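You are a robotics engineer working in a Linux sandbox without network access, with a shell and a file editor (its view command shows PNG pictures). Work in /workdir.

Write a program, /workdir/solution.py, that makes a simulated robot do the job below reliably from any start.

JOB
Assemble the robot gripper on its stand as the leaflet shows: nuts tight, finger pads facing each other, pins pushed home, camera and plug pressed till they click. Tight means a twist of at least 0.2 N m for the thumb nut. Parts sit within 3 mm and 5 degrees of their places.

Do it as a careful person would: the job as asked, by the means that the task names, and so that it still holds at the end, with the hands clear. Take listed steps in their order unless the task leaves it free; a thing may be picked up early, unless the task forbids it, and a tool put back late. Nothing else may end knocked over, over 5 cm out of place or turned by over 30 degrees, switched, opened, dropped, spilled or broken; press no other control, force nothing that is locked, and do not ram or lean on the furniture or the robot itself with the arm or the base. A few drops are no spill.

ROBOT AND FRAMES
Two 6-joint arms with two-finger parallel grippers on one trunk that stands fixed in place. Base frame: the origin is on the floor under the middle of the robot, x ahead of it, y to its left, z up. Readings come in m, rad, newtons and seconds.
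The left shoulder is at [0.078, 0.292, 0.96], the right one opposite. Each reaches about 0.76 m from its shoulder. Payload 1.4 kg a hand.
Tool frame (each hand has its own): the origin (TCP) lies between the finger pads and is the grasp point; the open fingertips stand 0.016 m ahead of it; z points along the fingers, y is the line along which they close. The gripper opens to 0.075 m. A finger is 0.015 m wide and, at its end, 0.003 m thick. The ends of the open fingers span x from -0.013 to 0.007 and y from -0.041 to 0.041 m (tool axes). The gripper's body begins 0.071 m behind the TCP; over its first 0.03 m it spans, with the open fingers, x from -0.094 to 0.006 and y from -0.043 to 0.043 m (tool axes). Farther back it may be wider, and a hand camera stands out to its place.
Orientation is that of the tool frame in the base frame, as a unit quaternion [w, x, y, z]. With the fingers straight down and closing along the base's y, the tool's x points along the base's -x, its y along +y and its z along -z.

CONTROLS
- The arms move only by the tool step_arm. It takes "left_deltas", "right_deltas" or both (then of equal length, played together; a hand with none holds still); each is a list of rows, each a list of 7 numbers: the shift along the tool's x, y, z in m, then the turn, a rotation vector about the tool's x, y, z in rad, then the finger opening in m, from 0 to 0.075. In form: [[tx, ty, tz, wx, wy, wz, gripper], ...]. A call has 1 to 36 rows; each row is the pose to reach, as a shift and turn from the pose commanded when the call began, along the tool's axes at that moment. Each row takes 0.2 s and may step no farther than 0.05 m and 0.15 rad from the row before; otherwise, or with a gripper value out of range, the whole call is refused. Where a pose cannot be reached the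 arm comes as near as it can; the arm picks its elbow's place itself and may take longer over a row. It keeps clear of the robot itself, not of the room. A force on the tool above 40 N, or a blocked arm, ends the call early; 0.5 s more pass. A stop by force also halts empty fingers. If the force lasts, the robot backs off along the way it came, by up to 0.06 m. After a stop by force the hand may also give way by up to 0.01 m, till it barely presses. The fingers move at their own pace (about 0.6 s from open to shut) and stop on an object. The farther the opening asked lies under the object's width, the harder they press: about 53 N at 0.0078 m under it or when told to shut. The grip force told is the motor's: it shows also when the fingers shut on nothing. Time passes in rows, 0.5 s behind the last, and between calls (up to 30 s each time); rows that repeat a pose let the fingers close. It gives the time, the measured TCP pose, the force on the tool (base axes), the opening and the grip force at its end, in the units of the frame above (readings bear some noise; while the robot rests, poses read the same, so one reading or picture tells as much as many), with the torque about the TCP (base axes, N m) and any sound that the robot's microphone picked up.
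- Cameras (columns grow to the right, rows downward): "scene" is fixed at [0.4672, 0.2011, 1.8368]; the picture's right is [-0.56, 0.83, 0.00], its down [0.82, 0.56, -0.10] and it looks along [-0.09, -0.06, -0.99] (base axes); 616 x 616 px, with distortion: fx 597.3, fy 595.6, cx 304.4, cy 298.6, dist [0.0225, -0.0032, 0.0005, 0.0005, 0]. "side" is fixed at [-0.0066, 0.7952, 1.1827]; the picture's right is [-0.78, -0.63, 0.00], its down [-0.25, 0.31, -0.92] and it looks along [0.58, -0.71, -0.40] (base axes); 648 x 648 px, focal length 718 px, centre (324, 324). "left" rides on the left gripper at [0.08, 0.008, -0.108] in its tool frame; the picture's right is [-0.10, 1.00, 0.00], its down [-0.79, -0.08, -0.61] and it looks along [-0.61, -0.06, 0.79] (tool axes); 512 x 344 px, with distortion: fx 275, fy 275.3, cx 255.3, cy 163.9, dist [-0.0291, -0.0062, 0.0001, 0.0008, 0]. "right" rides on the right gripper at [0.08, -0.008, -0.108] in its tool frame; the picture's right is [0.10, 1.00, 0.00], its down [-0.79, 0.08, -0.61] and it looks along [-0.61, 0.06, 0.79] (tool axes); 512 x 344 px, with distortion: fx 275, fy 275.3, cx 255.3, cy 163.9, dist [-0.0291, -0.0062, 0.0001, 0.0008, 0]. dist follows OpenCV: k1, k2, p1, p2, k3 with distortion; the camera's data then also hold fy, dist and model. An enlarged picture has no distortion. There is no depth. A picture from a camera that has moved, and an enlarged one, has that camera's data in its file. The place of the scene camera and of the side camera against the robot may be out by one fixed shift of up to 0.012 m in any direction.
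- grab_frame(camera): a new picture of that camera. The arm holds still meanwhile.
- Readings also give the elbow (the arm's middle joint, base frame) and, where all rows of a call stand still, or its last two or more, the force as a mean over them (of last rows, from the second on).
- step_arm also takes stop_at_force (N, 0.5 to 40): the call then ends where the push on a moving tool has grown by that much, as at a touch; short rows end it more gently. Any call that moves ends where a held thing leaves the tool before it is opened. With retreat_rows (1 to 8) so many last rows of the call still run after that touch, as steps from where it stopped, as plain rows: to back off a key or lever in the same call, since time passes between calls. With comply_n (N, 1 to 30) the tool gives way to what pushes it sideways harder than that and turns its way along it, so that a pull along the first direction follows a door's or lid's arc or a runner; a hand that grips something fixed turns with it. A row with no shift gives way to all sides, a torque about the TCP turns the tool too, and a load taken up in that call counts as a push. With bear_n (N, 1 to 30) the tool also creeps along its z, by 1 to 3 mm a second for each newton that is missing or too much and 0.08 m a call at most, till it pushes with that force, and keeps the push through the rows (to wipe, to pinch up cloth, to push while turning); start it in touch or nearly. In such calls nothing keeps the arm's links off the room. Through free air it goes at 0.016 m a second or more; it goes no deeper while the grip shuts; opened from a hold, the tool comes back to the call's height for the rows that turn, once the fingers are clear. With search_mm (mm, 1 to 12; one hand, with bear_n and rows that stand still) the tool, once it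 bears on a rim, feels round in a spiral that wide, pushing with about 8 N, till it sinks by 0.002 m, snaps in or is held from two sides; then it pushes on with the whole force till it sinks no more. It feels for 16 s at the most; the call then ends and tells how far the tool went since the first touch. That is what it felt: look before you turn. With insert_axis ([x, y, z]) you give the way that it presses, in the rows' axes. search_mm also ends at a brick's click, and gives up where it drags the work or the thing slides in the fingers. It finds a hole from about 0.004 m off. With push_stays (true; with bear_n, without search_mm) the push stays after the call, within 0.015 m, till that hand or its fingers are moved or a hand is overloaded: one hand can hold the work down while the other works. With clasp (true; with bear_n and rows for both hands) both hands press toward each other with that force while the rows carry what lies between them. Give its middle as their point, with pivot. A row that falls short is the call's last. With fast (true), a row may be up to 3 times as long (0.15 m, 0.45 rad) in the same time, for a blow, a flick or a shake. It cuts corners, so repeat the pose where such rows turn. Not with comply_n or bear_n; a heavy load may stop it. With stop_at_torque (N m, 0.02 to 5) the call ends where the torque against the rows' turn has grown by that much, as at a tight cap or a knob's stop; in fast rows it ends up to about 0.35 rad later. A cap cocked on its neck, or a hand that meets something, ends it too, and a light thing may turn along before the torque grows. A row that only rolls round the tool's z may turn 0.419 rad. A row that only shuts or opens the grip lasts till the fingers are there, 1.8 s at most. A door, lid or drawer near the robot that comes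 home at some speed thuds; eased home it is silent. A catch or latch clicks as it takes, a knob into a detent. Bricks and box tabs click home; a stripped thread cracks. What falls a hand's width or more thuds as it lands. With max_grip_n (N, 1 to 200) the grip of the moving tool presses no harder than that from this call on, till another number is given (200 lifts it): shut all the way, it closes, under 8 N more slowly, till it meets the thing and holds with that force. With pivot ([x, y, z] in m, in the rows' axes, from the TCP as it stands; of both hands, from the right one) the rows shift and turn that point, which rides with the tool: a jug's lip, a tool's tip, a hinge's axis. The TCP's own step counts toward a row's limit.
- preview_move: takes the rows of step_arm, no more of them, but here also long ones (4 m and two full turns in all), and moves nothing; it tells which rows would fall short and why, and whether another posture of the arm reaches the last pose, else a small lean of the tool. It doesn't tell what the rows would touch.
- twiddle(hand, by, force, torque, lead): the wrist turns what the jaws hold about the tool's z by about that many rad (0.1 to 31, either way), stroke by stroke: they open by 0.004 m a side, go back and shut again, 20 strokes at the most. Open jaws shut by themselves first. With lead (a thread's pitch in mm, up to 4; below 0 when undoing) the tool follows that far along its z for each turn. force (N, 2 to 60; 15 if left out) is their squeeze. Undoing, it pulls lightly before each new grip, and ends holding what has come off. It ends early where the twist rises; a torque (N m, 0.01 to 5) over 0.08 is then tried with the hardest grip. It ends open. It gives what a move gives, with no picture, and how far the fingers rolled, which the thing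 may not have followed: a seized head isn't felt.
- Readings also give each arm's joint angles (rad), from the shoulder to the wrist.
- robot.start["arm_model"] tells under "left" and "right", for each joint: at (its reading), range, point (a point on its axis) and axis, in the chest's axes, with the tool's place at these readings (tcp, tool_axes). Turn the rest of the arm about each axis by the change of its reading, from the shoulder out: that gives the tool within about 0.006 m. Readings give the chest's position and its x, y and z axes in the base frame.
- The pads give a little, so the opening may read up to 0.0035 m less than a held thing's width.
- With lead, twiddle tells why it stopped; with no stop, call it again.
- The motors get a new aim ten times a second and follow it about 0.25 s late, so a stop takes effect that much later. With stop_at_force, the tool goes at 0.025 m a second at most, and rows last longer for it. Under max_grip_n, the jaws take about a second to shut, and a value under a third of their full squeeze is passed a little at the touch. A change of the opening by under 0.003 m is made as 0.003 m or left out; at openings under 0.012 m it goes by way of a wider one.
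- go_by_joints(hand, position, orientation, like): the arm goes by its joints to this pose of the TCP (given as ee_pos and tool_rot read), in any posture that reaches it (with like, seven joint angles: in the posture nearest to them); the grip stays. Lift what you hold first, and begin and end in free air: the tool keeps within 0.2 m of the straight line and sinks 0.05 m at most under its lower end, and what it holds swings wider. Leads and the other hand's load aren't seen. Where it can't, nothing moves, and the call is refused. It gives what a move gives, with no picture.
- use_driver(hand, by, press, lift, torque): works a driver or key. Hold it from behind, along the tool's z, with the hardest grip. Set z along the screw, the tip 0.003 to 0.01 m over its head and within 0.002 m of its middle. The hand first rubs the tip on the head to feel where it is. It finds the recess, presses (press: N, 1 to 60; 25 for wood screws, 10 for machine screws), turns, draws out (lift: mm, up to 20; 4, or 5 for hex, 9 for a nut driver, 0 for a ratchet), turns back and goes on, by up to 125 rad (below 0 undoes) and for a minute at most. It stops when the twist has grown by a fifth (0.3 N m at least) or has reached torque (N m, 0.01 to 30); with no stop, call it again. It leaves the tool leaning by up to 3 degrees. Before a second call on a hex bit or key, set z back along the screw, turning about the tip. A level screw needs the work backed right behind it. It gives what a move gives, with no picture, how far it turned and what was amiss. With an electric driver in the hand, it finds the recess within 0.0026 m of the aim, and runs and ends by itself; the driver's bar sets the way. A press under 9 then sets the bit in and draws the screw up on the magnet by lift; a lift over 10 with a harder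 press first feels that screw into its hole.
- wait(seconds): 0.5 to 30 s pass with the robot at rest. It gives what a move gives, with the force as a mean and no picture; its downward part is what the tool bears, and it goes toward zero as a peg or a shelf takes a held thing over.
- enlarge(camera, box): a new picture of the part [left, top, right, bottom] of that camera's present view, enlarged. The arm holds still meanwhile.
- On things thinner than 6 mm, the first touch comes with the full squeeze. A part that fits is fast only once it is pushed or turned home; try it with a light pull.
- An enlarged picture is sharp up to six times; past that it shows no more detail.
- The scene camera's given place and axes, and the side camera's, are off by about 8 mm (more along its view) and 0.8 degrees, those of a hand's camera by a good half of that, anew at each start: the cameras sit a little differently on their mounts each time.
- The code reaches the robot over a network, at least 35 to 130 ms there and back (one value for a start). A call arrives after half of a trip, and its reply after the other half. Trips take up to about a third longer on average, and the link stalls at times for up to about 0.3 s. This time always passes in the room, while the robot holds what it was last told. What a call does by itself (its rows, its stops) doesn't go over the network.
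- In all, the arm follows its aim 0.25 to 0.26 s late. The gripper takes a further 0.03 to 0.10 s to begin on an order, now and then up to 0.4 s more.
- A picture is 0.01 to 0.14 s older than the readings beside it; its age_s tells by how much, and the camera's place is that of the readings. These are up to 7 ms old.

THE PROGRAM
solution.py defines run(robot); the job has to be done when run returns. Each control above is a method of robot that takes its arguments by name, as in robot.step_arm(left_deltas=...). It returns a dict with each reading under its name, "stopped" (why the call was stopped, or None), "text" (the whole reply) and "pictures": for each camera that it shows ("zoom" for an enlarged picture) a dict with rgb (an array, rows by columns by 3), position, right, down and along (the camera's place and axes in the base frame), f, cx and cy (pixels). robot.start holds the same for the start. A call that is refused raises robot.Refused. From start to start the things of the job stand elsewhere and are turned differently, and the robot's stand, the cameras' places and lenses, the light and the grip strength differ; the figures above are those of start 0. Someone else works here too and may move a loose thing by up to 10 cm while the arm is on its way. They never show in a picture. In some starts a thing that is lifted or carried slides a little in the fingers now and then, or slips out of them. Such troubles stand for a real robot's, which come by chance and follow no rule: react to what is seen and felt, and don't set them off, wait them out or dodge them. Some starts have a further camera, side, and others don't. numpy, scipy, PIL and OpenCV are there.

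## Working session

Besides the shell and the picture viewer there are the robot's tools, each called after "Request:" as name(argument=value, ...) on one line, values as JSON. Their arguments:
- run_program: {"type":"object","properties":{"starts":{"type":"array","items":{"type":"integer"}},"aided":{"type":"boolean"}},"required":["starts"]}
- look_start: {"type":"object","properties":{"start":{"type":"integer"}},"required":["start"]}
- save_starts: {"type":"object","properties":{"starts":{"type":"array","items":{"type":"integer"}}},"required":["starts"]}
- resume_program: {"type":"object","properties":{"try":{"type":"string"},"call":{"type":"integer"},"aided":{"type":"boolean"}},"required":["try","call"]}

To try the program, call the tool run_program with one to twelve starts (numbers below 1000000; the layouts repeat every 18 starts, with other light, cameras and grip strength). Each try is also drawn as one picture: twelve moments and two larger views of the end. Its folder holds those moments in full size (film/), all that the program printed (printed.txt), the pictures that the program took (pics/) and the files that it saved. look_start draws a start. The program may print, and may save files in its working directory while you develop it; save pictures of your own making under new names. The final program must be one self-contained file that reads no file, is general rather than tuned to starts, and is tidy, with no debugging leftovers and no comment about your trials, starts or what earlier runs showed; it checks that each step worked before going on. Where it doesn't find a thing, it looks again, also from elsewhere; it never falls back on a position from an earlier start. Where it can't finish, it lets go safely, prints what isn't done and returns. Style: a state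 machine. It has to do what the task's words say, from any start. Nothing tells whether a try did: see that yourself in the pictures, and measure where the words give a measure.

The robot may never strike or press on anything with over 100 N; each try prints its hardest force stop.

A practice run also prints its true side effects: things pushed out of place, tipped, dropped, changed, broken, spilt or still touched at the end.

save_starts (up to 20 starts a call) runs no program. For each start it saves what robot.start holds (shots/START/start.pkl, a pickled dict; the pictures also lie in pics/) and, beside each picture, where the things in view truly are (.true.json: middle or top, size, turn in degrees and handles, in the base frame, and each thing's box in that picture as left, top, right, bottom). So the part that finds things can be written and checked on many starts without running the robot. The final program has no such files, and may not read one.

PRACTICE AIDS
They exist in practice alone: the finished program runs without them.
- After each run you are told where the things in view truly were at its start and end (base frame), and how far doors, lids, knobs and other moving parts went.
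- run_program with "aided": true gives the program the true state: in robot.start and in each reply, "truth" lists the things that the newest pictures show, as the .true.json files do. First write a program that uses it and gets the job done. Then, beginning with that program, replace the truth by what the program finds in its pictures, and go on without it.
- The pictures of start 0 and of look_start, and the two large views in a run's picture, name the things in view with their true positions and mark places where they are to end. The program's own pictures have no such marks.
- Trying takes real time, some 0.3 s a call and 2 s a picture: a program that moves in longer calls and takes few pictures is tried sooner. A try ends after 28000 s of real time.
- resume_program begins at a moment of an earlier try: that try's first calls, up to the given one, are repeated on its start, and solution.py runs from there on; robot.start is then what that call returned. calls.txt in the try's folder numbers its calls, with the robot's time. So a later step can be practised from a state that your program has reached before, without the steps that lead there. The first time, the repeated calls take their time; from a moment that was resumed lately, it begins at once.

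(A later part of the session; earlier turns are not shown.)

```bash
cd /workdir && cat src/m_job.py
```

```text
# ---------------------------------------------------------------- moving and looking

SEEN, SURE = 0.33, 0.15


class Worker:
    """The robot's skills."""

    def __init__(self, robot):
        self.robot, self.world, self.hand = robot, World(robot), None

    def park(self, hand):
        corners = route(self.world, hand, folded(hand.q[0]))[0] if self.world.room else [hand.q, folded(hand.q[0])]
        hand.follow(hand.spaced(corners + [folded(-1.05)]))
        self.hand = None

    def travel(self, hand, q, opening=None):
        """Go to some joint readings by a clear way. Only one hand is over the bench at a time."""
        if self.hand is not hand:
            if self.hand:
                self.park(self.hand)
            self.hand = hand
            hand.follow(hand.spaced([hand.q, folded(q[0])]))
        corners, cost = route(self.world, hand, q, opening or 0)
        log('route', len(corners), f'{cost:.1f}')
        hand.follow(hand.spaced(corners), opening)

    def settle(self, hand, goal, near):
        """Move on till the readings tell that the tool is at a pose; the joints' friction makes it fall short."""
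        sag, misses = hand.sag, []
        while len(misses) < 4 and apart(hand.tool.T, goal) > near:
            hand.go(goal)
            misses.append(apart(hand.tool.T, goal))
        if len(misses) == 4 and min(misses) > 3.5 * MM:
            hand.sag = sag
            raise Mishap("something holds the hand back")

    def look(self, hand, *things):
        return [self.world.watch(self.world.eyes[hand], thing) for thing in things]

    def servo(self, hand, goal, things, near):
        """Look and move in turns till the tool is at goal(), which follows what is learnt."""
        for _ in range(3):
            merits = self.look(hand, *things)
            log('servo', off(hand.tool.T, goal()))
            if apart(hand.tool.T, goal()) < near:
                break
            self.settle(hand, goal(), near)
        return merits

    def view(self, target, distance, azimuth=None, hand=None):
        """Bring the camera of the handier hand to where it has a point in view, and return that hand."""
        options = [(*view_posture(self.world, other, target, distance, azimuth), other)
                   for other in ([hand] if hand else self.world.hands)]
        q, cost, hand = min(options, key=lambda option: option[1] + (option[2] is not self.hand))
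        if cost > 20:
            return None
        self.travel(hand, q, OPEN)
        self.world.take_bearings(self.world.eyes[hand])
        return hand

    def look_round(self, hand):
        """Learn all that a hand's camera shows from where it is."""
        world, eye = self.world, self.world.eyes[hand]
        self.look(hand, *world.things)
        world.room.see(world.picture(eye), eye.frame.T)
        world.things = [thing for thing in world.things if thing.trust > -0.25 or thing.fitted]

    def search(self, eye, groups, **how):
        """Look for the things that are still missing, and keep a spare guess of each kind."""
        world = self.world
        for kinds in groups:
            missing = {kind: kind.count - sum(thing.kind is kind and thing.trust > -0.05 for thing in world.things)
                       for kind in kinds}
            if max(missing.values()) > 0:
                for merit, kind, T in world.candidates(eye, kinds, 4 + 3 * sum(map(abs, missing.values())), **how):
                    if missing[kind] > 0 or missing[kind] == 0 and kind.count > 1 and merit > 0.38:
                        missing[kind] -= 1
                        world.add(eye, kind, T)

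    def neighbours(self, thing, count=2):
        """Well-known things next to one; seeing them too tells more exactly where a camera is."""
        others = [other for other in self.world.things if other is not thing and (other.trust > SURE or other.fitted)]
        return sorted(others, key=lambda other: np.linalg.norm(other.middle - thing.middle) - other.kind.radius)[:count]

    def widest(self, hand, thing, width, T, back):
        """The opening that keeps the jaws clearest of a part and of all else as they go in or out at a pose."""
        poses = np.array([T @ pose(-EZ * s * back) for s in (0, 0.3, 0.6)])
        q = hand.reach(poses)[0]
        openings = np.minimum(width + np.array([5, 7, 11, 16, 22, 30]) * MM, OPEN)
        clear = [self.world.clearance(*hand.balls(q, o, at=poses), thing) for o in openings]
        room = [min(hard.min(), piles.min() + 5 * MM, 2 * top.min() + 9 * MM, (o - width) / 2)
                for (hard, piles, top), o in zip(clear, openings)]
        return openings[np.argmax(np.round(room, 4))]

    def farthest(self, hand, T, back, more, opening):
        """How far the empty hand can be drawn back from a pose: by `back`, and by up to `more` where there is room."""
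        backs = back + np.linspace(0, more, 5)
        poses = np.array([T @ pose(-EZ * s) for s in backs])
        q, room = hand.reach(poses)
        clear = np.min(self.world.clearance(*hand.balls(q, opening, at=poses)), 0)
        return backs[max(np.cumprod((room > 0.05) & (clear > min(0.01, clear[0] - MM))).sum() - 1, 0)]

    def grasp(self, hand, thing, grasp, width, skew=pose()):
        """From just behind a part: go in, shut the jaws, and tell whether they hold it as they should."""
        def goal(back=0.0):
            return thing.T @ skew @ grasp @ pose(-EZ * back)

        opening = hand.asked
        hand.go(goal(3 * MM), step=0.008)
        self.servo(hand, goal, [thing], 1.2 * MM)
        hand.grip(0, push=0)
        if not -3.5 * MM < hand.opening - width < 1.5 * MM:
            hand.grip(opening, push=0)
            return False
        local = inv(nudge(grasp, -difference(inv(thing.T @ skew) @ hand.tool.T, grasp) * [1, 0, 1, 0, 1, 0]))
        thing.reset(hand.tool, local, in_jaws(local, 1.2))
        hand.held = thing
        return True

    def let_go(self, hand, back):
        """Open the jaws and draw them back."""
        thing, hand.held = hand.held, None
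        hand.grip(self.widest(hand, thing, hand.opening + MM, hand.tool.T, back), push=0)
        thing.attach(None)
        hand.go(hand.tool.T @ pose(-EZ * back), step=0.008)


# ---------------------------------------------------------------- the job

class Job(Worker):
    """The state machine. Each state is a method that does one thing, checks it and returns the next state."""

    def __init__(self, robot):
        super().__init__(robot)
        self.steps, self.step, self.plan = leaflet(), None, None
        self.banned, self.sought, self.lost_at, self.taken_from = [], set(), None, None
        self.engaged, self.pushed, self.mishaps = False, 0, 0

    def loose(self, kind):
        """The parts of a kind that still have to be fitted, the surest first."""
        things = [thing for thing in self.world.things if thing.kind is kind and not thing.fitted]
        return sorted(things, key=lambda thing: -thing.trust)[:sum(s.kind is kind and not s.done for s in self.steps)]

    def lacking(self, kind):
        sure = [thing for thing in self.loose(kind) if thing.trust > SURE and (kind is not BODY or thing.label > 0.3)]
        return len(sure) < sum(step.kind is kind and not step.done for step in self.steps)

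    def fitted(self):
        return [step.thing for step in self.steps[::-1] if step.done]

    def lose(self, thing):
        self.lost_at = thing.middle * [1, 1, 0] + EZ * BENCH
        self.world.things.remove(thing)
        self.sought.discard(thing.kind)
        return self.choose

    # ---- finding the parts

    def find_stand(self):
        world = self.world
        for hand in world.hands:
            self.park(hand)
        for eye in (world.scene, *world.eyes.values()):
            if eye.hand:
                eye.hand.follow(eye.hand.spaced([eye.hand.q, folded(0.5)]))
            found = world.candidates(eye, [STAND], 9)
            if eye.hand:
                self.park(eye.hand)
            if found:
                T = found[0][2]
                T = STAND.resting(EZ, heading(T[:3, 0]) + math.pi * (T[0, 1] < 0), apply(T, STAND.middle))
                world.stand = self.steps[0].thing = Thing(world.belief, STAND, T)
                world.stand.fitted = True
                world.things.append(world.stand)
                world.watch(world.scene, world.stand)
                world.room = Room(T, world.picture(world.scene), world.scene.frame.T)
                return self.survey
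        return self.finish

    def survey(self):
        """See the bench from above and from three sides with each hand; this also tells how the arms err."""
        world, T = self.world, self.world.stand.T
        self.search(world.scene, LOOKALIKES)
        for hand in world.hands:
            for along, back, turn in ((0.05, -0.06, -5), (-0.05, -0.04, -65), (0.22, -0.06, 45)):
                target = apply(T, [-hand.side * along, back, 0.02])
                if self.view(target, 0.38, heading(T[:3, 1]) + hand.side * turn * DEG, hand):
                    world.watch_jaws(hand)
                    self.look_round(hand)
                    self.search(world.eyes[hand], LOOKALIKES)
        return self.choose

    def viewpoints(self):
        """Take up one view after another of where a part may be; yields the eye and how to search with it."""
        world, room, near = self.world, self.world.room, self.lost_at
        if near is not None:
            yield world.scene, dict(near=near)
            for azimuth in (None, 0.8, -0.8):
                if hand := self.view(near, 0.3, azimuth):
                    yield world.eyes[hand], dict(near=near)
        spots = [apply(room.T, [u, -0.03, 0]) for u in np.arange(room.low[0] + 0.1, room.high[0], 0.2)]
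        spots.sort(key=lambda spot: np.linalg.norm(spot - (world.stand.middle if near is None else near)))
        for turn in (0, 0.9, -0.9):
            if self.hand:
                self.park(self.hand)
            yield world.scene, {}
            for spot in spots:
                if hand := self.view(spot, 0.3, heading(room.T[:3, 1]) + turn):
                    yield world.eyes[hand], {}

    def find(self):
        """Search for the first kind of part that is lacking, and take a close look at each doubtful find."""
        world = self.world
        kind = next(step.kind for step in self.steps if self.lacking(step.kind) and step.kind not in self.sought)
        group = [kinds for kinds in LOOKALIKES if kind in kinds]
        views, inspected = self.viewpoints(), []
        while self.lacking(kind):
            doubtful = [thing for thing in self.loose(kind) if inspected.count(thing) < 2 and thing.trust > -0.12
                        and (thing.trust <= SURE or kind is BODY)]
            if doubtful:
                thing = doubtful[0]
                azimuth = heading(thing.T[:3, 1] * np.sign(thing.T[0, 1])) if kind is BODY else 0.6 - 1.2 * inspected.count(thing)
                inspected.append(thing)
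                if hand := self.view(thing.middle, 0.16 + thing.kind.radius, azimuth):
                    self.look(hand, *self.neighbours(thing))
                    world.examine(world.eyes[hand], thing)
            elif (view := next(views, None)) is not None:
                eye, how = view
                if eye.hand:
                    self.look_round(eye.hand)
                self.search(eye, group, thorough=True, **how)
            else:
                self.sought.add(kind)
                break
        self.lost_at = None
        return self.choose

    def check_bench(self):
        """Follow the parts that have been moved, as far as the scene camera shows them."""
        world = self.world
        for thing in [thing for thing in world.things if not thing.fitted and thing.trust > SURE]:
            trust, merit = thing.trust, world.watch(world.scene, thing)
            thing.trust = trust
            if merit is not None and merit < 0.25:
                found = world.candidates(world.scene, [thing.kind], 4, thing.middle, but=thing)
                if found and found[0][0] > 0.45:
                    thing.lay(found[0][2])
                    world.watch(world.scene, thing)
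        for thing in world.things:
            if thing.trust > SURE and np.linalg.norm(thing.middle - thing.explained) > 0.005:
                thing.explained = thing.middle
                world.room.explain(thing.shape, thing.T)

    # ---- deciding

    def move_aside(self):
        """A plan to move a part that the growing assembly would hit or shut in, if there is one."""
        todo = [step for step in self.steps if not step.done]
        for k, step in enumerate(todo[1:], 1):
            ghosts = [Ghost(before.kind, before.goal()) for before in todo[:k]]
            for thing in self.loose(step.kind):
                X = apply(thing.T, thing.shape.cloud)
                gap = min(ghost.shape.distance(apply(inv(ghost.T), X)).min() for ghost in ghosts)
                if gap < 0.08 and thing.trust > SURE and np.linalg.norm(thing.middle - thing.settled) > 0.01:
                    later = Plan(self.world, thing, step, (), ghosts).total if gap > 0.01 else np.inf
                    if later > 8 and (plan := Plan(self.world, thing, step, self.banned, ghosts, True)).total < later - 1:
                        return plan
                    thing.settled = thing.middle
        return None

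    def make_way(self, things):
        """A plan to move a part that lies next to one of those that can't be taken, if there is one."""
        plans = [Plan(self.world, other, step, self.banned, aside=True) for step in self.steps if not step.done
                 for other in self.loose(step.kind) if other.trust > SURE and other not in things
                 and min(np.linalg.norm(other.middle - thing.middle) for thing in things) < 0.07 + other.kind.radius]
        return min((plan for plan in plans if plan.total < np.inf), key=lambda plan: plan.total, default=None)

    def choose(self):
        todo = [step for step in self.steps if not step.done]
        if not todo:
            return self.finish
        self.check_bench()
        if any(self.lacking(step.kind) and step.kind not in self.sought for step in todo):
            return self.find
        things = [thing for thing in self.loose(todo[0].kind) if thing.trust > 0]
        todo[0].tries += 1
        if todo[0].tries > 14:
            return self.finish
        if not things:
            todo[0].tries += 5
            self.sought.discard(todo[0].kind)
            return self.choose
        self.plan = self.move_aside() or min((Plan(self.world, thing, step, self.banned) for thing in things
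                                              for step in todo if step.kind is thing.kind), key=lambda plan: plan.total)
        if self.plan.total == np.inf:
            self.plan = self.make_way(things)
        if self.plan is None:
            if hand := self.view(things[0].middle, 0.25, todo[0].tries % 3 - 1.0):
< truncated lines 302-343 >
...thing.kind, thing.T, 2, 3))
        merit = self.world.examine(self.world.eyes[hand], thing)
        return self.lose(thing) if merit is not None and merit < SEEN else self.choose

    def carry(self):
        """See how the part sits in the jaws, and plan anew if that is not as planned."""
        plan, hand, thing = self.plan, self.plan.hand, self.plan.thing
        merit = self.world.examine(self.world.eyes[hand], thing)
        if merit is not None and merit < 0.25:
            return self.put_back
        if apart(inv(thing.local), plan.grasp) > 5 * MM:
            plan = Plan(self.world, thing, plan.step, self.banned, plan.ghosts, plan.aside)
            if plan.total == np.inf:
                return self.put_back
            self.plan = plan
        return self.bring if plan.final else self.set_down

    def put_back(self):
        """Set the part down where it was taken, or on a free place if it is held otherwise by now."""
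        plan = self.plan
        self.banned.append((plan.hand, self.taken_from @ plan.grasp))
        plan.end = self.taken_from
        if apply(plan.end @ inv(plan.thing.local), GRIPPER.balls(plan.width)[:, :3])[:, 2].min() < BENCH - 3 * MM:
            self.plan = Plan(self.world, plan.thing, plan.step, self.banned, aside=True)
            if self.plan.total == np.inf:
                self.plan = plan
                return self.bring
        return self.set_down

    def set_down(self):
        plan, hand, thing = self.plan, self.plan.hand, self.plan.thing

        def over(height):
            return shifted(EZ * height, plan.end) @ inv(thing.local)

        self.travel(hand, hand.readings_for(over(0.03)))
        self.world.examine(self.world.eyes[hand], thing)
        self.look(hand, *self.neighbours(thing))
        self.servo(hand, lambda: over(4 * MM), [thing], 1.5 * MM)
        hand.go(over(0), step=0.002, push=hand.pushing(-2 * EZ, thing.middle))
        log('down', off(plan.end, thing.T))
        T, label = shifted((thing.middle - apply(plan.end, thing.kind.middle)) * [1, 1, 0], plan.end), thing.label
        self.let_go(hand, plan.back)
        thing.lay(T)
        thing.label = label
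        merit = self.world.examine(self.world.eyes[hand], thing)
        return self.lose(thing) if merit is not None and merit < SEEN else self.choose

    # ---- fitting a part

    def tool_for(self, out, aside=pose()):
        """The tool's pose that holds the part so far out of its seat."""
        return self.plan.step.goal(out) @ aside @ inv(self.plan.thing.local)

    def push(self, force):
        return self.plan.hand.pushing(-force * self.plan.step.goal()[:3, 2], self.plan.thing.T[:3, 3])

    def offset(self):
        return difference(self.plan.step.goal(), self.plan.thing.T)

    def clicked(self):
        return 0 < self.plan.step.clicks <= sum(hand.clicks for hand in self.world.hands)

    def bring(self):
        """Bring the part over its seat."""
        plan, step, hand, thing = self.plan, self.plan.step, self.plan.hand, self.plan.thing
        twin = min(thing.kind.twins(), key=lambda twin: apart(plan.end @ twin, step.goal()))
        thing.shift_by(twin)
        plan.grasp, plan.end, self.taken_from = inv(twin) @ plan.grasp, step.goal(), self.taken_from @ twin
        self.travel(hand, hand.readings_for(self.tool_for(step.depth + 0.015)))
        before = thing.local
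        self.world.examine(self.world.eyes[hand], thing)
        if apart(before, thing.local) > 4 * MM:
            return self.carry
        self.look(hand, *self.fitted())
        return self.enter

    def peck(self, spot):
        """Try the part on its seat, so far off the middle, and harder if it may be going in. Returns where it touched."""
        step, hand = self.plan.step, self.plan.hand
        aside, clear = pose([*spot, 0]), step.depth + 3 * MM
        hand.go(self.tool_for(clear, pose(self.offset()[:3] * [1, 1, 0])), self.tool_for(clear, aside), step=0.004)
        if np.linalg.norm(self.offset()[:2] - spot) > 0.8 * MM:
            hand.go(self.tool_for(clear, aside))
        hand.go(self.tool_for(step.depth - 2 * MM, aside), step=0.002, push=0)
        touch, self.pushed = self.offset()[:2], 3
        hand.go(self.tool_for(step.depth - 2 * MM, aside), push=self.push(self.pushed))
        log('at peck', spot / MM, touch / MM, off(step.goal(), self.plan.thing.T))
        if 2.2 * MM < step.depth - self.offset()[2] < 6 * MM and np.linalg.norm(self.offset()[:2] - spot) < 5 * MM:
            self.bear(step.depth - 6 * MM, max(4, 0.4 * step.push), pose([*touch, 0]))
            log('at more', off(step.goal(), self.plan.thing.T))
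        return touch

    def enter(self):
        """Start the part into its seat by pecks; each miss tells where the seat is not."""
        step, hand, thing = self.plan.step, self.plan.hand, self.plan.thing
        spots = np.moveaxis(np.mgrid[-24:25, -24:25], 0, -1) * 0.25 * MM
        for doubt in (1.3 * MM, 1.8 * MM, 2.5 * MM):
            hand.go(self.tool_for(step.depth + 4 * MM), step=0.008)
            self.world.examine(self.world.eyes[hand], thing)
            self.look(hand, *self.fitted())
            self.servo(hand, lambda: self.tool_for(step.depth + 3 * MM), [thing, step.host.thing], 1.5 * MM)
            chance = (1 + (spots ** 2).sum(-1) / (2 * doubt) ** 2) ** -3
            for _ in range(int(6 * doubt / MM)):
                spot = spots.reshape(-1, 2)[ndimage.gaussian_filter(chance, 4, mode="constant").argmax()]
                touch = self.peck(spot)
                if np.linalg.norm(self.offset()[:2] - spot) > (4 + 0.4 * self.pushed) * MM:
                    return self.withdraw
                if (self.pushed > 3 or self.offset()[2] <= step.depth - step.lead) and self.ease():
                    return self.screw if step.kind is NUT else self.press
                chance *= 1 - 0.85 * np.exp(-(((spots - touch) ** 2).sum(-1) / (1.3 * MM) ** 2) ** 2)
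            hand.go(self.tool_for(step.depth + 4 * MM, pose([*touch, 0])), step=0.004)
        return self.withdraw

    def withdraw(self):
        """Give up on this hold of the part; once it lies on the bench again it can be measured anew."""
        step, hand = self.plan.step, self.plan.hand
        hand.go(self.tool_for(step.depth + 0.015, pose(self.offset()[:3] * [1, 1, 0])), step=0.005)
        return self.put_back

    def bear(self, out, force, aside=pose()):
        """Change the push on the part, in rows too short to pass for a blocked arm, and no more than the wrist bears."""
        hand, begin = self.plan.hand, self.pushed
        force = min(force, WRIST / hand.lever(hand.q, self.plan.step.goal()))
        forces = np.linspace(begin, force, int(abs(force - begin) / (1.2 if force > begin else 4)) + 3)[1:]
        postures = np.array([hand.readings_for(self.tool_for(out, aside))] * len(forces))
        self.pushed = 0 if hand.follow(postures, push=[self.push(each) for each in forces])["stopped"] else force

    def ease(self):
        """Take the push off again and tell whether the part is in its seat. If so, it shows where the seat is."""
        step, thing = self.plan.step, self.plan.thing
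        self.bear(float(np.clip(self.offset()[2], 0, step.depth - step.lead - MM)), 0.7)
        log('at ease', off(step.goal(), thing.T))
        self.engaged = self.offset()[2] <= step.depth - step.lead
        if self.engaged:
            M = pose(self.offset()[:3] * [-1, -1, 0] @ step.seat[:3, :3].T) @ thing.seen_from(step.host.thing)[0]
            self.world.belief.learn(thing, step.host.thing, M, np.diag([1, 1, 0, 0, 0, 0]) / MM ** 2, np.zeros(6))
        return self.engaged

    def press(self):
        """Push the part home, harder and with a little rocking if it sticks."""
        step, hand, thing = self.plan.step, self.plan.hand, self.plan.thing
        self.pushed = 1
        hand.go(self.tool_for(0), step=0.004, push=self.push(self.pushed))
        log('at', off(step.goal(), thing.T))
        for share in (1, 1.15, 1.3):
            if share > 1:
                rocking = [turned(rot(EZ * k * math.pi / 3) @ EX * 1.5 * DEG, EZ * step.depth / 2) for k in range(12)]
                self.bear(0, 5)
                hand.go(*[self.tool_for(0, aside) for aside in rocking], push=self.push(self.pushed))
            for force in np.linspace(self.pushed, share * step.push, 2 + step.push // 6)[1:]:
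                self.bear(0, force)
                log('at', round(self.pushed), off(step.goal(), thing.T))
                weak = self.pushed < force
                if weak or self.clicked() or np.linalg.norm(hand.force) > 32:
                    break
            if not self.ease():
                return self.withdraw
            if self.clicked() or (weak if step.clicks else self.offset()[2] < 2 * MM):
                break
        return self.release

    def screw(self):
        """Turn the nut down stroke by stroke, till the twist stops two strokes running."""
        step, hand, thing = self.plan.step, self.plan.hand, self.plan.thing
        (low, high), width = step.turns, self.plan.width

        def arc(end):
            begin = self.offset()[5]
            turns = np.linspace(begin, end, int(abs(end - begin) / 0.135) + 2)[1:]
            return np.array([hand.readings_for(self.tool_for(step.out, turned(EZ * turn))) for turn in turns])

        step.out, stops = min(step.out, THREAD), 0
        hand.follow(arc(low), push=self.push(2))
        for _ in range(int((step.out / PITCH + 2.5) * 2 * math.pi / (high - low))):
            hand.follow(np.vstack([[hand.q] * 2, arc(high)]), width + 0.011)
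            self.settle(hand, self.tool_for(step.out, turned(EZ * high)), 3.5 * MM)
            log('at back', off(step.goal(step.out), thing.T))
            stopped = hand.follow(np.vstack([[hand.q] * 2, arc(low)]), 0, push=0, stop_at_torque=TIGHT)["stopped"]
            turn = high - self.offset()[5]
            step.out = max(step.out - PITCH * turn / (2 * math.pi), 0)
            log('at stroke', round(turn / DEG), bool(stopped), off(step.goal(step.out), thing.T))
            stops = stops + 1 if stopped else 0
            if stops > 1 and turn < 40 * DEG:
                break
        hand.follow(np.array([hand.q] * 2), width + 0.011, push=0)
        hand.follow(arc(0))
        return self.release

    def release(self):
        step, hand, thing = self.plan.step, self.plan.hand, self.plan.thing
        step.out = float(np.clip(self.offset()[2], 0, step.depth)) if step.kind is not NUT else step.out
        self.let_go(hand, self.plan.back)
        self.engaged = False
        return self.check

    def gauge(self, step, thing):
        """How far a part stands out of its seat, seen from here or from elsewhere; None if it doesn't show there."""
        thing.reset(step.host.thing, step.seat @ pose(EZ * step.out), spread([0.35, 0.35, 2.5], 0.6))
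        hand, shows = self.hand, False
        for turn in (None, -0.6, 0.6):
            if turn is not None:
                hand = self.view(thing.middle, 0.17 + thing.kind.radius, heading(self.world.stand.T[:3, 1]) + turn)
            if hand:
                self.look(hand, *[other for other in self.fitted() if other is not thing])
                shows |= (self.look(hand, thing)[0] or 0) > 0.35
                log('seat', off(step.goal(), thing.T), np.sqrt(thing.doubt(step.host.thing)[2, 2]) / MM)
                if shows and thing.doubt(step.host.thing)[2, 2] < (0.7 * MM) ** 2:
                    break
        return difference(step.goal(), thing.T)[2] if shows else None

    def check(self):
        step, thing = self.plan.step, self.plan.thing
        out = self.gauge(step, thing)
        if out is None:
            return self.lose(thing)
        step.out, step.tries = out, step.tries + (2 if out > 1.5 * MM else 3)
        if (out > 1.5 * MM or step.clicks and not self.clicked()) and step.tries < 14:
            return self.regrip
        step.thing, thing.fitted, self.banned = thing, True, []
        self.world.hands[0].clicks, self.world.hands[1].clicks = step.clicks, 0
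        return self.choose

    def regrip(self):
        """Take hold again of a part that is not quite home, in the way that suits its seat best."""
        step, thing = self.plan.step, self.plan.thing
        if (plan := Plan(self.world, thing, step, self.banned)).total < np.inf:
            plan.grasp, plan.end, self.plan = inv(step.goal()) @ plan.end @ plan.grasp, step.goal(), plan
        plan, hand, tool = self.plan, self.plan.hand, thing.T @ self.plan.grasp
        log('PLAN regrip', hand.name, f'{plan.total:.1f}', tool[:3, 2])
        self.travel(hand, hand.readings_for(tool @ pose(-EZ * plan.back)), self.widest(hand, thing, plan.width, tool, plan.back))
        self.world.take_bearings(self.world.eyes[hand])
        self.look(hand, *self.fitted())
        self.servo(hand, lambda: thing.T @ plan.grasp @ pose(-EZ * plan.back), [thing], 2.5 * MM)
        if not self.grasp(hand, thing, plan.grasp, plan.width):
            self.banned.append((hand, tool))
            hand.go(tool @ pose(-EZ * plan.back), step=0.008)
            return self.check
        self.engaged = True
        return self.screw if thing.kind is NUT else self.press

    # ---- mishaps and the end

    def recover(self):
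        """After a mishap: with the part still in hand, carry on with it; else get clear and look again."""
        hand = self.hand
        if hand is None:
            return self.choose if self.world.room else self.find_stand
        thing, hand.held = hand.held, None
        if thing:
            hand.grip(0, push=0)
        if thing and hand.opening > 3 * MM:
            hand.held = thing
            if self.engaged:
                return self.release
            thing.loosen(in_jaws(thing.local, 2))
            hand.go(shifted(EZ * 0.015, hand.tool.T), step=0.008)
            return self.carry
        back = self.farthest(hand, hand.tool.T, 0.0, 0.05, hand.opening)
        if thing:
            thing.attach(None)
            self.lose(thing)
        elif self.plan:
            self.banned.append((hand, hand.tool.T))
        self.engaged = False
        hand.go(hand.tool.T @ pose(-EZ * back), step=0.01)
        return self.choose

    def finish(self):
        hand = self.hand
        if hand and hand.held:
            return self.release if self.engaged else self.put_back
        if hand:
            self.park(hand)
        return None

    def work(self, state):
        """Go from state to state till the job is done or given up."""
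        while state and self.mishaps < 40:
            try:
                state = STATE(self, state)
            except (Mishap, self.robot.Refused) as mishap:
                log('MISHAP', mishap)
                self.mishaps += 1
                state = self.recover if self.mishaps < 30 else self.finish
        for step in self.steps:
            if not step.done:
                print(f"Not done: the {step.kind.name} is not fitted.")
```

```bash
cd /workdir && sed -n 298,348p src/m_job.py; cat src/l_steps.py; cat src/k_plan.py
```

```text
        if self.plan.total == np.inf:
            self.plan = self.make_way(things)
        if self.plan is None:
            if hand := self.view(things[0].middle, 0.25, todo[0].tries % 3 - 1.0):
                self.look_round(hand)
                self.world.examine(self.world.eyes[hand], things[0])
            return self.choose
        log('PLAN', self.plan.thing.kind.name, self.plan.hand.name, f'{self.plan.total:.1f}', self.plan.final, 'take', (self.plan.thing.T @ self.plan.skew @ self.plan.grasp)[:3, 2], 'leave', (self.plan.end @ self.plan.grasp)[:3, 2], self.plan.end[:3, 3])
        return self.take

    # ---- handling a part

    def take(self):
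        world, plan, hand, thing = self.world, self.plan, self.plan.hand, self.plan.thing
        eye, expected = world.eyes[hand], thing.T

        def behind(back):
            return thing.T @ plan.skew @ plan.grasp @ pose(-EZ * back)

        opening = self.widest(hand, thing, plan.width, behind(0), plan.back)
        self.travel(hand, hand.readings_for(behind(self.farthest(hand, behind(0), plan.back, 0.05, opening))), opening)
        world.take_bearings(eye)
        world.watch_jaws(hand)
        self.look(hand, *self.neighbours(thing))
        merit = world.examine(eye, thing)
        if merit is not None and merit < SEEN:
            return self.lose(thing)
        if apart(expected, thing.T) > 0.01 or self.lacking(BODY) and thing.kind is BODY and BODY not in self.sought:
            return self.choose
        hand.go(behind(plan.back - 5 * MM))
        merit = self.servo(hand, lambda: behind(plan.back - 5 * MM), [thing], 2.5 * MM)[0]
        if merit is not None and merit < 0.2:
            return self.back_off
        self.taken_from = thing.T @ plan.skew
        if not self.grasp(hand, thing, plan.grasp, plan.width, plan.skew):
            return self.back_off
        hand.go(shifted(EZ * 0.035, hand.tool.T), step=0.008)
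        return self.carry

    def back_off(self):
        """Leave a part alone that could not be gripped, and avoid that grasp from now on."""
        plan, hand, thing = self.plan, self.plan.hand, self.plan.thing
        self.banned.append((hand, thing.T @ plan.skew @ plan.grasp))
        back = self.farthest(hand, hand.tool.T, 0.02, 0.05, hand.asked)
        hand.go(hand.tool.T @ pose(-EZ * back), step=0.01)
        thing.loosen(at_rest(thing.kind, thing.T, 2, 3))
        merit = self.world.examine(self.world.eyes[hand], thing)
        return self.lose(thing) if merit is not None and merit < SEEN else self.choose

    def carry(self):
        """See how the part sits in the jaws, and plan anew if that is not as planned."""


# ---------------------------------------------------------------- the leaflet

THREAD, PITCH, TIGHT = 6.2 * MM, 1 * MM, 0.3


class Step:
    """One part of the leaflet: its seat on a host (mm), how deep it goes in along its own z, and how hard (N).

    `turns` are the ends of a stroke that screws it on; `clicks` counts the joints that have clicked once it is in.
    """

    def __init__(self, kind, host, at, depth, push, R=None, turns=(), clicks=0):
        self.kind, self.host, self.seat = kind, host, pose(np.array(at) * MM, R)
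        self.depth, self.lead, self.push = depth * MM, min(depth / 3, 5) * MM, push
        self.turns, self.clicks = turns, clicks
        self.thing, self.out, self.tries = None, self.depth, 0

    @property
    def done(self):
        return self.thing is not None and self.thing.fitted

    def goal(self, out=0.0):
        return (self.host.thing.T if self.host.done else self.host.goal()) @ self.seat @ pose(EZ * out)

    def place(self):
        poses = [self.goal() @ twin for twin in self.kind.twins()]
        return Place(poses, poses[0][:3, 2] * (self.depth + 8 * MM), self.turns, self.push)


def leaflet():
    stand = Step(STAND, None, (0, 0, 0), 0, 0)
    spacer = Step(SPACER, stand, (0, 0, 41.8), 42, 8)
    bracket = Step(BRACKET, stand, (0, 0, 53.8), 30, 8)
    body = Step(BODY, stand, (0, 0, 63.8), 20, 8)
    nuts = [Step(NUT, stand, (x, 0, 71.5), 12, 4, turns=(-0.8, 0.8)) for x in (-57, 57)]
    fingers = [Step(FINGER, body, (x, 0, 46.2), 20, 8, rot(EZ * math.pi * (x > 0))) for x in (-17, 17)]
    pins = [Step(PIN, body, (x, 15, 57.1), 30, 11, FRONT) for x in (-17, 17)]
    camera = Step(CAMERA, bracket, (0, -56, 10), 9, 28, clicks=1)
    plug = Step(PLUG, camera, (15, 0, 18), 9.2, 24, clicks=2)
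    return [stand, spacer, bracket, body, *nuts, *fingers, *pins, camera, plug]


# ---------------------------------------------------------------- planning

GAP = 3.5 * MM


def shifted(way, T):
    return pose(way) @ T


def crowding(clearances, wanted):
    """What it costs to come as near as that to hard things and to piles."""
    hard, piles = clearances[:2]
    return (2 * ramp(hard, wanted, 0) ** 2 + 30 * ramp(hard, 1.5 * MM, -2 * MM) ** 2 + np.where(hard < -2 * MM, 1e3, 0)
            + 2 * ramp(piles, wanted, 0) ** 2 + 12 * ramp(piles, 0, -0.01))


def strain(room):
    """What it costs to come as near as that to the arm's limits."""
    return np.where(room > 0.04, 1.2 * ramp(room, 0.25, 0.04) ** 2, 1e3)


def route(world, hand, goal, opening=0.0):
    """The corners of a clear way through the joints' space to some joint readings, and its cost."""
    load = hand.held and apply(hand.held.local, hand.held.shape.cloud[::2])

    def leg(a, b):
        if (key := (a.tobytes(), b.tobytes())) not in legs:
            postures = hand.spaced([a, b], 0.015)
            hard, piles, top = world.clearance(*hand.balls(postures, max(opening, hand.opening), load), hand.held)
            costs = 1 + 6 * crowding((np.minimum(hard, top), piles), 0.03)
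            if hand.held:
                costs += 3 * ~world.room.on_bench(hand.kinematics.frames(postures)[-1][:, :3, 3], 0.04)
            legs[key] = 0.015 * costs.sum()
        return legs[key]

    def ways_out(q):
        fold = np.array([q[0], *folded(0)[1:5], q[5]])
        lifted, room = hand.kinematics.solve(np.array([pose(EZ * h) for h in (0.04, 0.1)]) @ hand.kinematics.frames(q)[-1])
        ways = [[]] + [[q + s * (fold - q)] for s in (0.25, 0.5, 1)]
        return ways + [[lifted[0]] + way for way in ways[:3]] * bool(room[0] > 0.02) + [[lifted[1]]] * bool(room[1] > 0.02)

    legs, best = {}, (np.inf, None)
    paths = [[hand.q, *out, *back[::-1], goal] for out in ways_out(hand.q) for back in ways_out(goal)]
    tips = [hand.kinematics.frames(np.array(path))[-1][:, :3, 3] for path in paths]
    lengths = [np.linalg.norm(np.diff(tip, axis=0), axis=1).sum() for tip in tips]
    for k in np.argsort(lengths):
        cost = 0.0
        for a, b in zip(paths[k], paths[k][1:]):
            cost += leg(a, b) if max(cost, lengths[k]) < best[0] else np.inf
        best = min(best, (cost, paths[k]), key=lambda entry: entry[0])
    return best[1], best[0]


def view_posture(world, hand, target, distance, azimuth=None):
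    """Joint readings from which the hand's camera has a point in view (along an azimuth, if given), and a cost."""
    aim = rot(EY * -20 * DEG) @ EZ
    R = np.array([hand_down(yaw * DEG) @ rot(EY * tilt * DEG) for yaw in range(-180, 180, 15) for tilt in range(-30, 25, 10)])
    scales = np.repeat([1, 1.2, 1.45, 1.75], len(R))
    T = np.tile(np.eye(4), (len(scales), 1, 1))
    T[:, :3, :3] = np.tile(R, (4, 1, 1))
    sight = T[:, :3, :3] @ aim
    T[:, :3, 3] = target - sight * distance * scales[:, None] - T[:, :3, :3] @ hand.mount[:3, 3]
    q, room = hand.reach(T)
    cost = strain(room - 0.06) + 3 * (scales - 1) + 2 * (sight[:, 2] + 0.8) ** 2 + 0.1 * np.abs(q - hand.q).sum(1)
    if azimuth is not None:
        cost += 3 * np.linalg.norm(sight[:, :2] - 0.6 * rot(EZ * azimuth)[:2, 0], axis=1)
    order = np.argsort(cost)[:80]
    hard, piles, top = world.clearance(*hand.balls(q[order], OPEN))
    cost = cost[order] + 3 * crowding((np.minimum(hard - 0.02, top - 0.05), piles), 0.04)
    return q[order[cost.argmin()]], cost.min()


class Grasps:
    """Ways to hold a part: the tool's pose in its frame, the width, the way to draw back, a cost."""

    def __init__(self, kind, rows):
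        self.pose, self.width, self.cost = (np.array(column) for column in zip(*rows))
        clouds = [apply(inv(G), kind.shape.cloud) for G in self.pose]
        self.back = np.array([(TIP + 14) * MM - X[np.abs(X[:, 0]) < 0.03, 2].min(initial=0.01) for X in clouds]).clip(0, 0.06)
        self.balls = np.array([apply(G, GRIPPER.balls(w + 2 * GAP)[:, :3]) for G, w, _ in rows], np.float32)
        self.radii = GRIPPER.balls(OPEN)[:, 3]


@functools.lru_cache(None)
def ways_to_hold(kind):
    rows = []
    for axis, width, middle, dislike in kind.grips:
        snug = GRIPPER.balls(width * MM + 2 * MM)
        for y in (axis, -axis):
            for turn in np.arange(36) * 10 * DEG:
                z = rot(y * turn) @ -EZ
                for depth in (3.5, 5, 7, 10, 13):
                    G = pose(np.array(middle) * MM, np.stack([np.cross(y, z), y, z], 1)) @ pose((EZ * (depth - TIP) - EX) * MM)
                    if (kind.shape.distance(apply(G, snug[:, :3])) - 1.5 * snug[:, 3]).min() > 0.3 * MM:
                        rows.append((G, width * MM, dislike + 1.2 * ramp(depth, 11, 3) ** 2))
    return rows


class Place:
    """Where a part may be taken or left: poses that come to the same, the way out, what to do there, costs."""

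    def __init__(self, poses, out, turns=(), push=0.0, cost=0.0):
        self.poses, self.out, self.turns, self.push = poses, out, turns, push
        self.costs = np.broadcast_to(cost, len(poses))

    def tool_poses(self, T, G, back):
        """The tool at the place, on the way out with the part, drawn back without it, and turned."""
        at, drawn = T @ G, np.array(G)
        drawn[..., :3, 3] -= G[..., :3, 2] * np.asarray(back)[..., None]
        return np.stack([at, shifted(self.out, at), T @ drawn] + [T @ turned(EZ * a) @ G for a in self.turns], -3)


class Plan:
    """The cheapest way to bring a part to a place: which hand takes it how, and where it goes next.

    Where no grasp suits both ends, the part is set down once or twice on the way and taken anew. `ghosts` will
    be there by the time the part goes in; with `aside` it is set down first, out of their way.
    """

    def __init__(self, world, thing, step, banned=(), ghosts=(), aside=False):
        self.world, self.thing, self.step, self.banned, self.ghosts, self.aside = world, thing, step, banned, ghosts, aside
        self.places, self.entries, self.cost, self.checked = [], [], np.zeros(0), np.zeros(0, bool)
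        holder = next((hand for hand in world.hands if hand.held is thing), None)
        self.grasps = Grasps(thing.kind, ways_to_hold(thing.kind) + ([(inv(thing.local), holder.opening + MM, 0)] if holder else []))
        if holder:
            self.places.append(None)
            self.entries.append((0, world.hands.index(holder), len(self.grasps.pose) - 1, thing.T))
            self.cost, self.checked = np.zeros(1), np.ones(1, bool)
        elif thing.parent:
            self._add([step.place()])
        else:
            skews = np.array([0] if thing.kind.spin == 0 and abs(thing.T[2, 2]) > 0.9 else [0, 8, -8, 16, -16, 28, -28])
            T = thing.T @ turned(EZ * math.atan2(-thing.T[2, 0], thing.T[2, 1]) * (thing.kind.spin == 0))
            poses = [turned(EZ * skew * DEG, thing.middle) @ T @ twin for skew in skews for twin in thing.kind.twins()]
            self._add([Place(poses, EZ * 0.035, cost=np.repeat(skews, len(poses) // len(skews)) ** 2 / 80)])
        self._add([step.place()])
        self.total, chain = self._search()
        if self.total > 7 and (holder or not thing.parent):
            self._add(self._rests())
            self.total, chain = self._search()
        if chain:
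            (_, hand, grasp, start), (place, _, _, self.end) = self.entries[chain[0]], self.entries[chain[1]]
            self.hand, self.final, self.skew = world.hands[hand], place == 1, inv(thing.T) @ start
            self.grasp, self.width, self.back = self.grasps.pose[grasp], self.grasps.width[grasp], self.grasps.back[grasp]

    def _add(self, places):
        grasps, costs = self.grasps, [self.cost]
        for place in places:
            for T, extra in zip(place.poses, place.costs):
                down = -grasps.pose[:, :3, 2] @ T[2, :3]
                ids = np.flatnonzero((down > -0.1) & (np.abs(grasps.pose[:, :3, 1] @ T[2, :3]) < 0.75))
                floor = min(BENCH - T[2, 3], (self.thing.shape.cloud @ T[2, :3]).min())
                top = (grasps.balls[ids] @ T[2, :3].astype(np.float32) - grasps.radii).min(1) - floor
                ids, top = ids[top > 0.4 * MM], top[top > 0.4 * MM]
                if not len(ids):
                    continue
                poses = place.tool_poses(T, grasps.pose[ids], grasps.back[ids])
                base = (extra + grasps.cost[ids] / 2 + 0.6 * ramp(top, 3 * MM, 0) ** 2 + (8 if place.turns else 0.8) * (1 - down[ids])
                        + 6 * (grasps.pose[ids, :3, 1] @ T[2, :3]) ** 2)
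                for k, hand in enumerate(self.world.hands):
                    q, room = hand.reach(poses)
                    cost = base + strain(room.min(1))
                    if place.push:
                        cost += 4 * ramp(place.push * hand.lever(q[:, 0], T), 0.5 * WRIST, 2.5 * WRIST)
                    for other, tool in self.banned:
                        alike = np.abs(poses[:, 0, :3] - tool[:3]) < [0.3, 0.3, 0.3, 0.03]
                        cost += 3 * (other is hand) * alike.all((1, 2))
                    self.entries += [(len(self.places), k, g, T) for g in ids[cost < 100]]
                    costs.append(cost[cost < 100])
            self.places.append(place)
        self.cost = np.concatenate(costs)
        self.checked = np.concatenate([self.checked, np.zeros(len(self.cost) - len(self.checked), bool)])

    def _rests(self):
        """Free places on the bench to set the part down in."""
        world, kind = self.world, self.thing.kind
        spots = np.stack(np.meshgrid(np.arange(0.2, 0.62, 0.015), np.arange(-0.5, 0.5, 0.015), [BENCH + 0.01]), -1)
        spots = spots.reshape(-1, 3)
        spots = spots[world.room.on_bench(spots, 0.03 + 0.3 * kind.radius)]
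        free = np.minimum(*world.clearance(spots[:, None] + EZ * [[0], [0.03]], 0.0, self.thing, 0.08)[:2])
        beside = np.abs(apply(inv(world.stand.T), spots)[:, :2] - [0, -0.025]) - [0.09, 0.075]
        free = np.minimum(free, np.linalg.norm(beside.clip(0), axis=1))
        away = np.array([np.linalg.norm((spots - hand.kinematics.foot)[:, :2], axis=1) for hand in world.hands])
        worth = free.clip(None, 0.07) - 0.3 * (away.min(0) - 0.42).clip(0) - 0.1 * (away.max(0) - 0.45).clip(0)
        places = []
        for _ in range(8):
            spot = spots[worth.argmax()]
            worth[np.linalg.norm(spots - spot, axis=1) < 0.06] = -1
            for up in kind.set_downs:
                upright = abs(up[2]) == 1
                for yaw in np.arange(1 if upright and not kind.spin else 12 // (kind.spin if upright else 1)) * 30 * DEG:
                    T = kind.resting(up, yaw, spot)
                    places.append(Place([T @ twin for twin in kind.twins()], EZ * 0.035, cost=2.0))
        return places

    def _search(self):
        """Find the cheapest chain of entries, checking for room only those that promise to be part of it."""
        if not self.entries:
            return np.inf, None
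        place, hand, grasp = np.array([entry[:3] for entry in self.entries]).T
        hold = hand * len(self.grasps.pose) + grasp
        for _ in range(400):
            resting, rounds = np.where(np.arange(len(self.places)) == 0, 0, np.inf), []
            for k in range(3 if len(self.places) > 2 else 1):
                taken, held = resting[place] + self.cost, np.full(2 * len(self.grasps.pose), np.inf)
                np.minimum.at(held, hold, taken)
                left, resting = held[hold] + self.cost, np.full(len(self.places), np.inf)
                np.minimum.at(resting, place, left)
                resting[:2 if self.aside and k == 0 else 1] = np.inf
                rounds.append((resting[1], taken, left))
            last = int(np.argmin([entry[0] for entry in rounds]))
            if rounds[last][0] > 60:
                break
            chain, at = [], 1
            for _, taken, left in rounds[last::-1]:
                leave = np.where(place == at, left, np.inf).argmin()
                take = np.where(hold == hold[leave], taken, np.inf).argmin()
                chain, at = [take, leave] + chain, place[take]
            if self.checked[chain].all():
                return rounds[last][0], chain
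            for k, entry in enumerate(chain):
                if not self.checked[entry]:
                    rivals = np.flatnonzero((place == place[entry]) & ~self.checked)
                    rivals = rivals[np.argsort(rounds[k // 2][2][rivals] if k % 2 else self.cost[rivals])[:8]]
                    self._check(np.union1d(rivals, entry))
        return np.inf, None

    def _unseen(self, hand, T, tool):
        """The share of the part that other things hide from the hand's camera just before it goes in."""
        out = pose(self.places[1].out * 0.8)
        solids = [solid for thing in (*self.world.things, *self.ghosts) if thing is not self.thing
                  and np.linalg.norm(thing.middle - T[:3, 3]) < 0.15 for solid in moved(thing.shape.solids, thing.T)]
        return hidden(apply(out @ T, self.thing.shape.cloud[::3]), (out @ tool @ hand.mount)[:3, 3], solids).mean()

    def _check(self, ids):
        balls = []
        for k in ids:
            place, hand, grasp, T = self.entries[k]
            hand = self.world.hands[hand]
            poses = self.places[place].tool_poses(T, self.grasps.pose[grasp], self.grasps.back[grasp])
            poses = np.concatenate([poses, [between(poses[0], other, 0.4) for other in poses[1:]]])
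            balls.append(hand.balls(hand.reach(poses)[0], self.grasps.width[grasp] + 2 * GAP, at=poses))
            if place == 1:
                self.cost[k] += 8 * self._unseen(hand, T, poses[0])
            if place > 1:
                spot = apply(T, self.thing.shape.cloud)
                self.cost[k] += crowding(self.world.clearance(spot[None], 6 * MM, self.thing), 0.01)[0]
                self.cost[k] += 1e3 * (not self.world.room.on_bench(spot, 0.005).all())
        ghosts = () if self.aside and place == 0 else self.ghosts
        clear = self.world.clearance(np.concatenate([X for X, _ in balls]), balls[0][1], self.thing, ghosts=ghosts)
        self.cost[ids] += crowding([d.reshape(len(ids), -1).min(1) for d in clear], 0.009)
        self.checked[ids] = True
```

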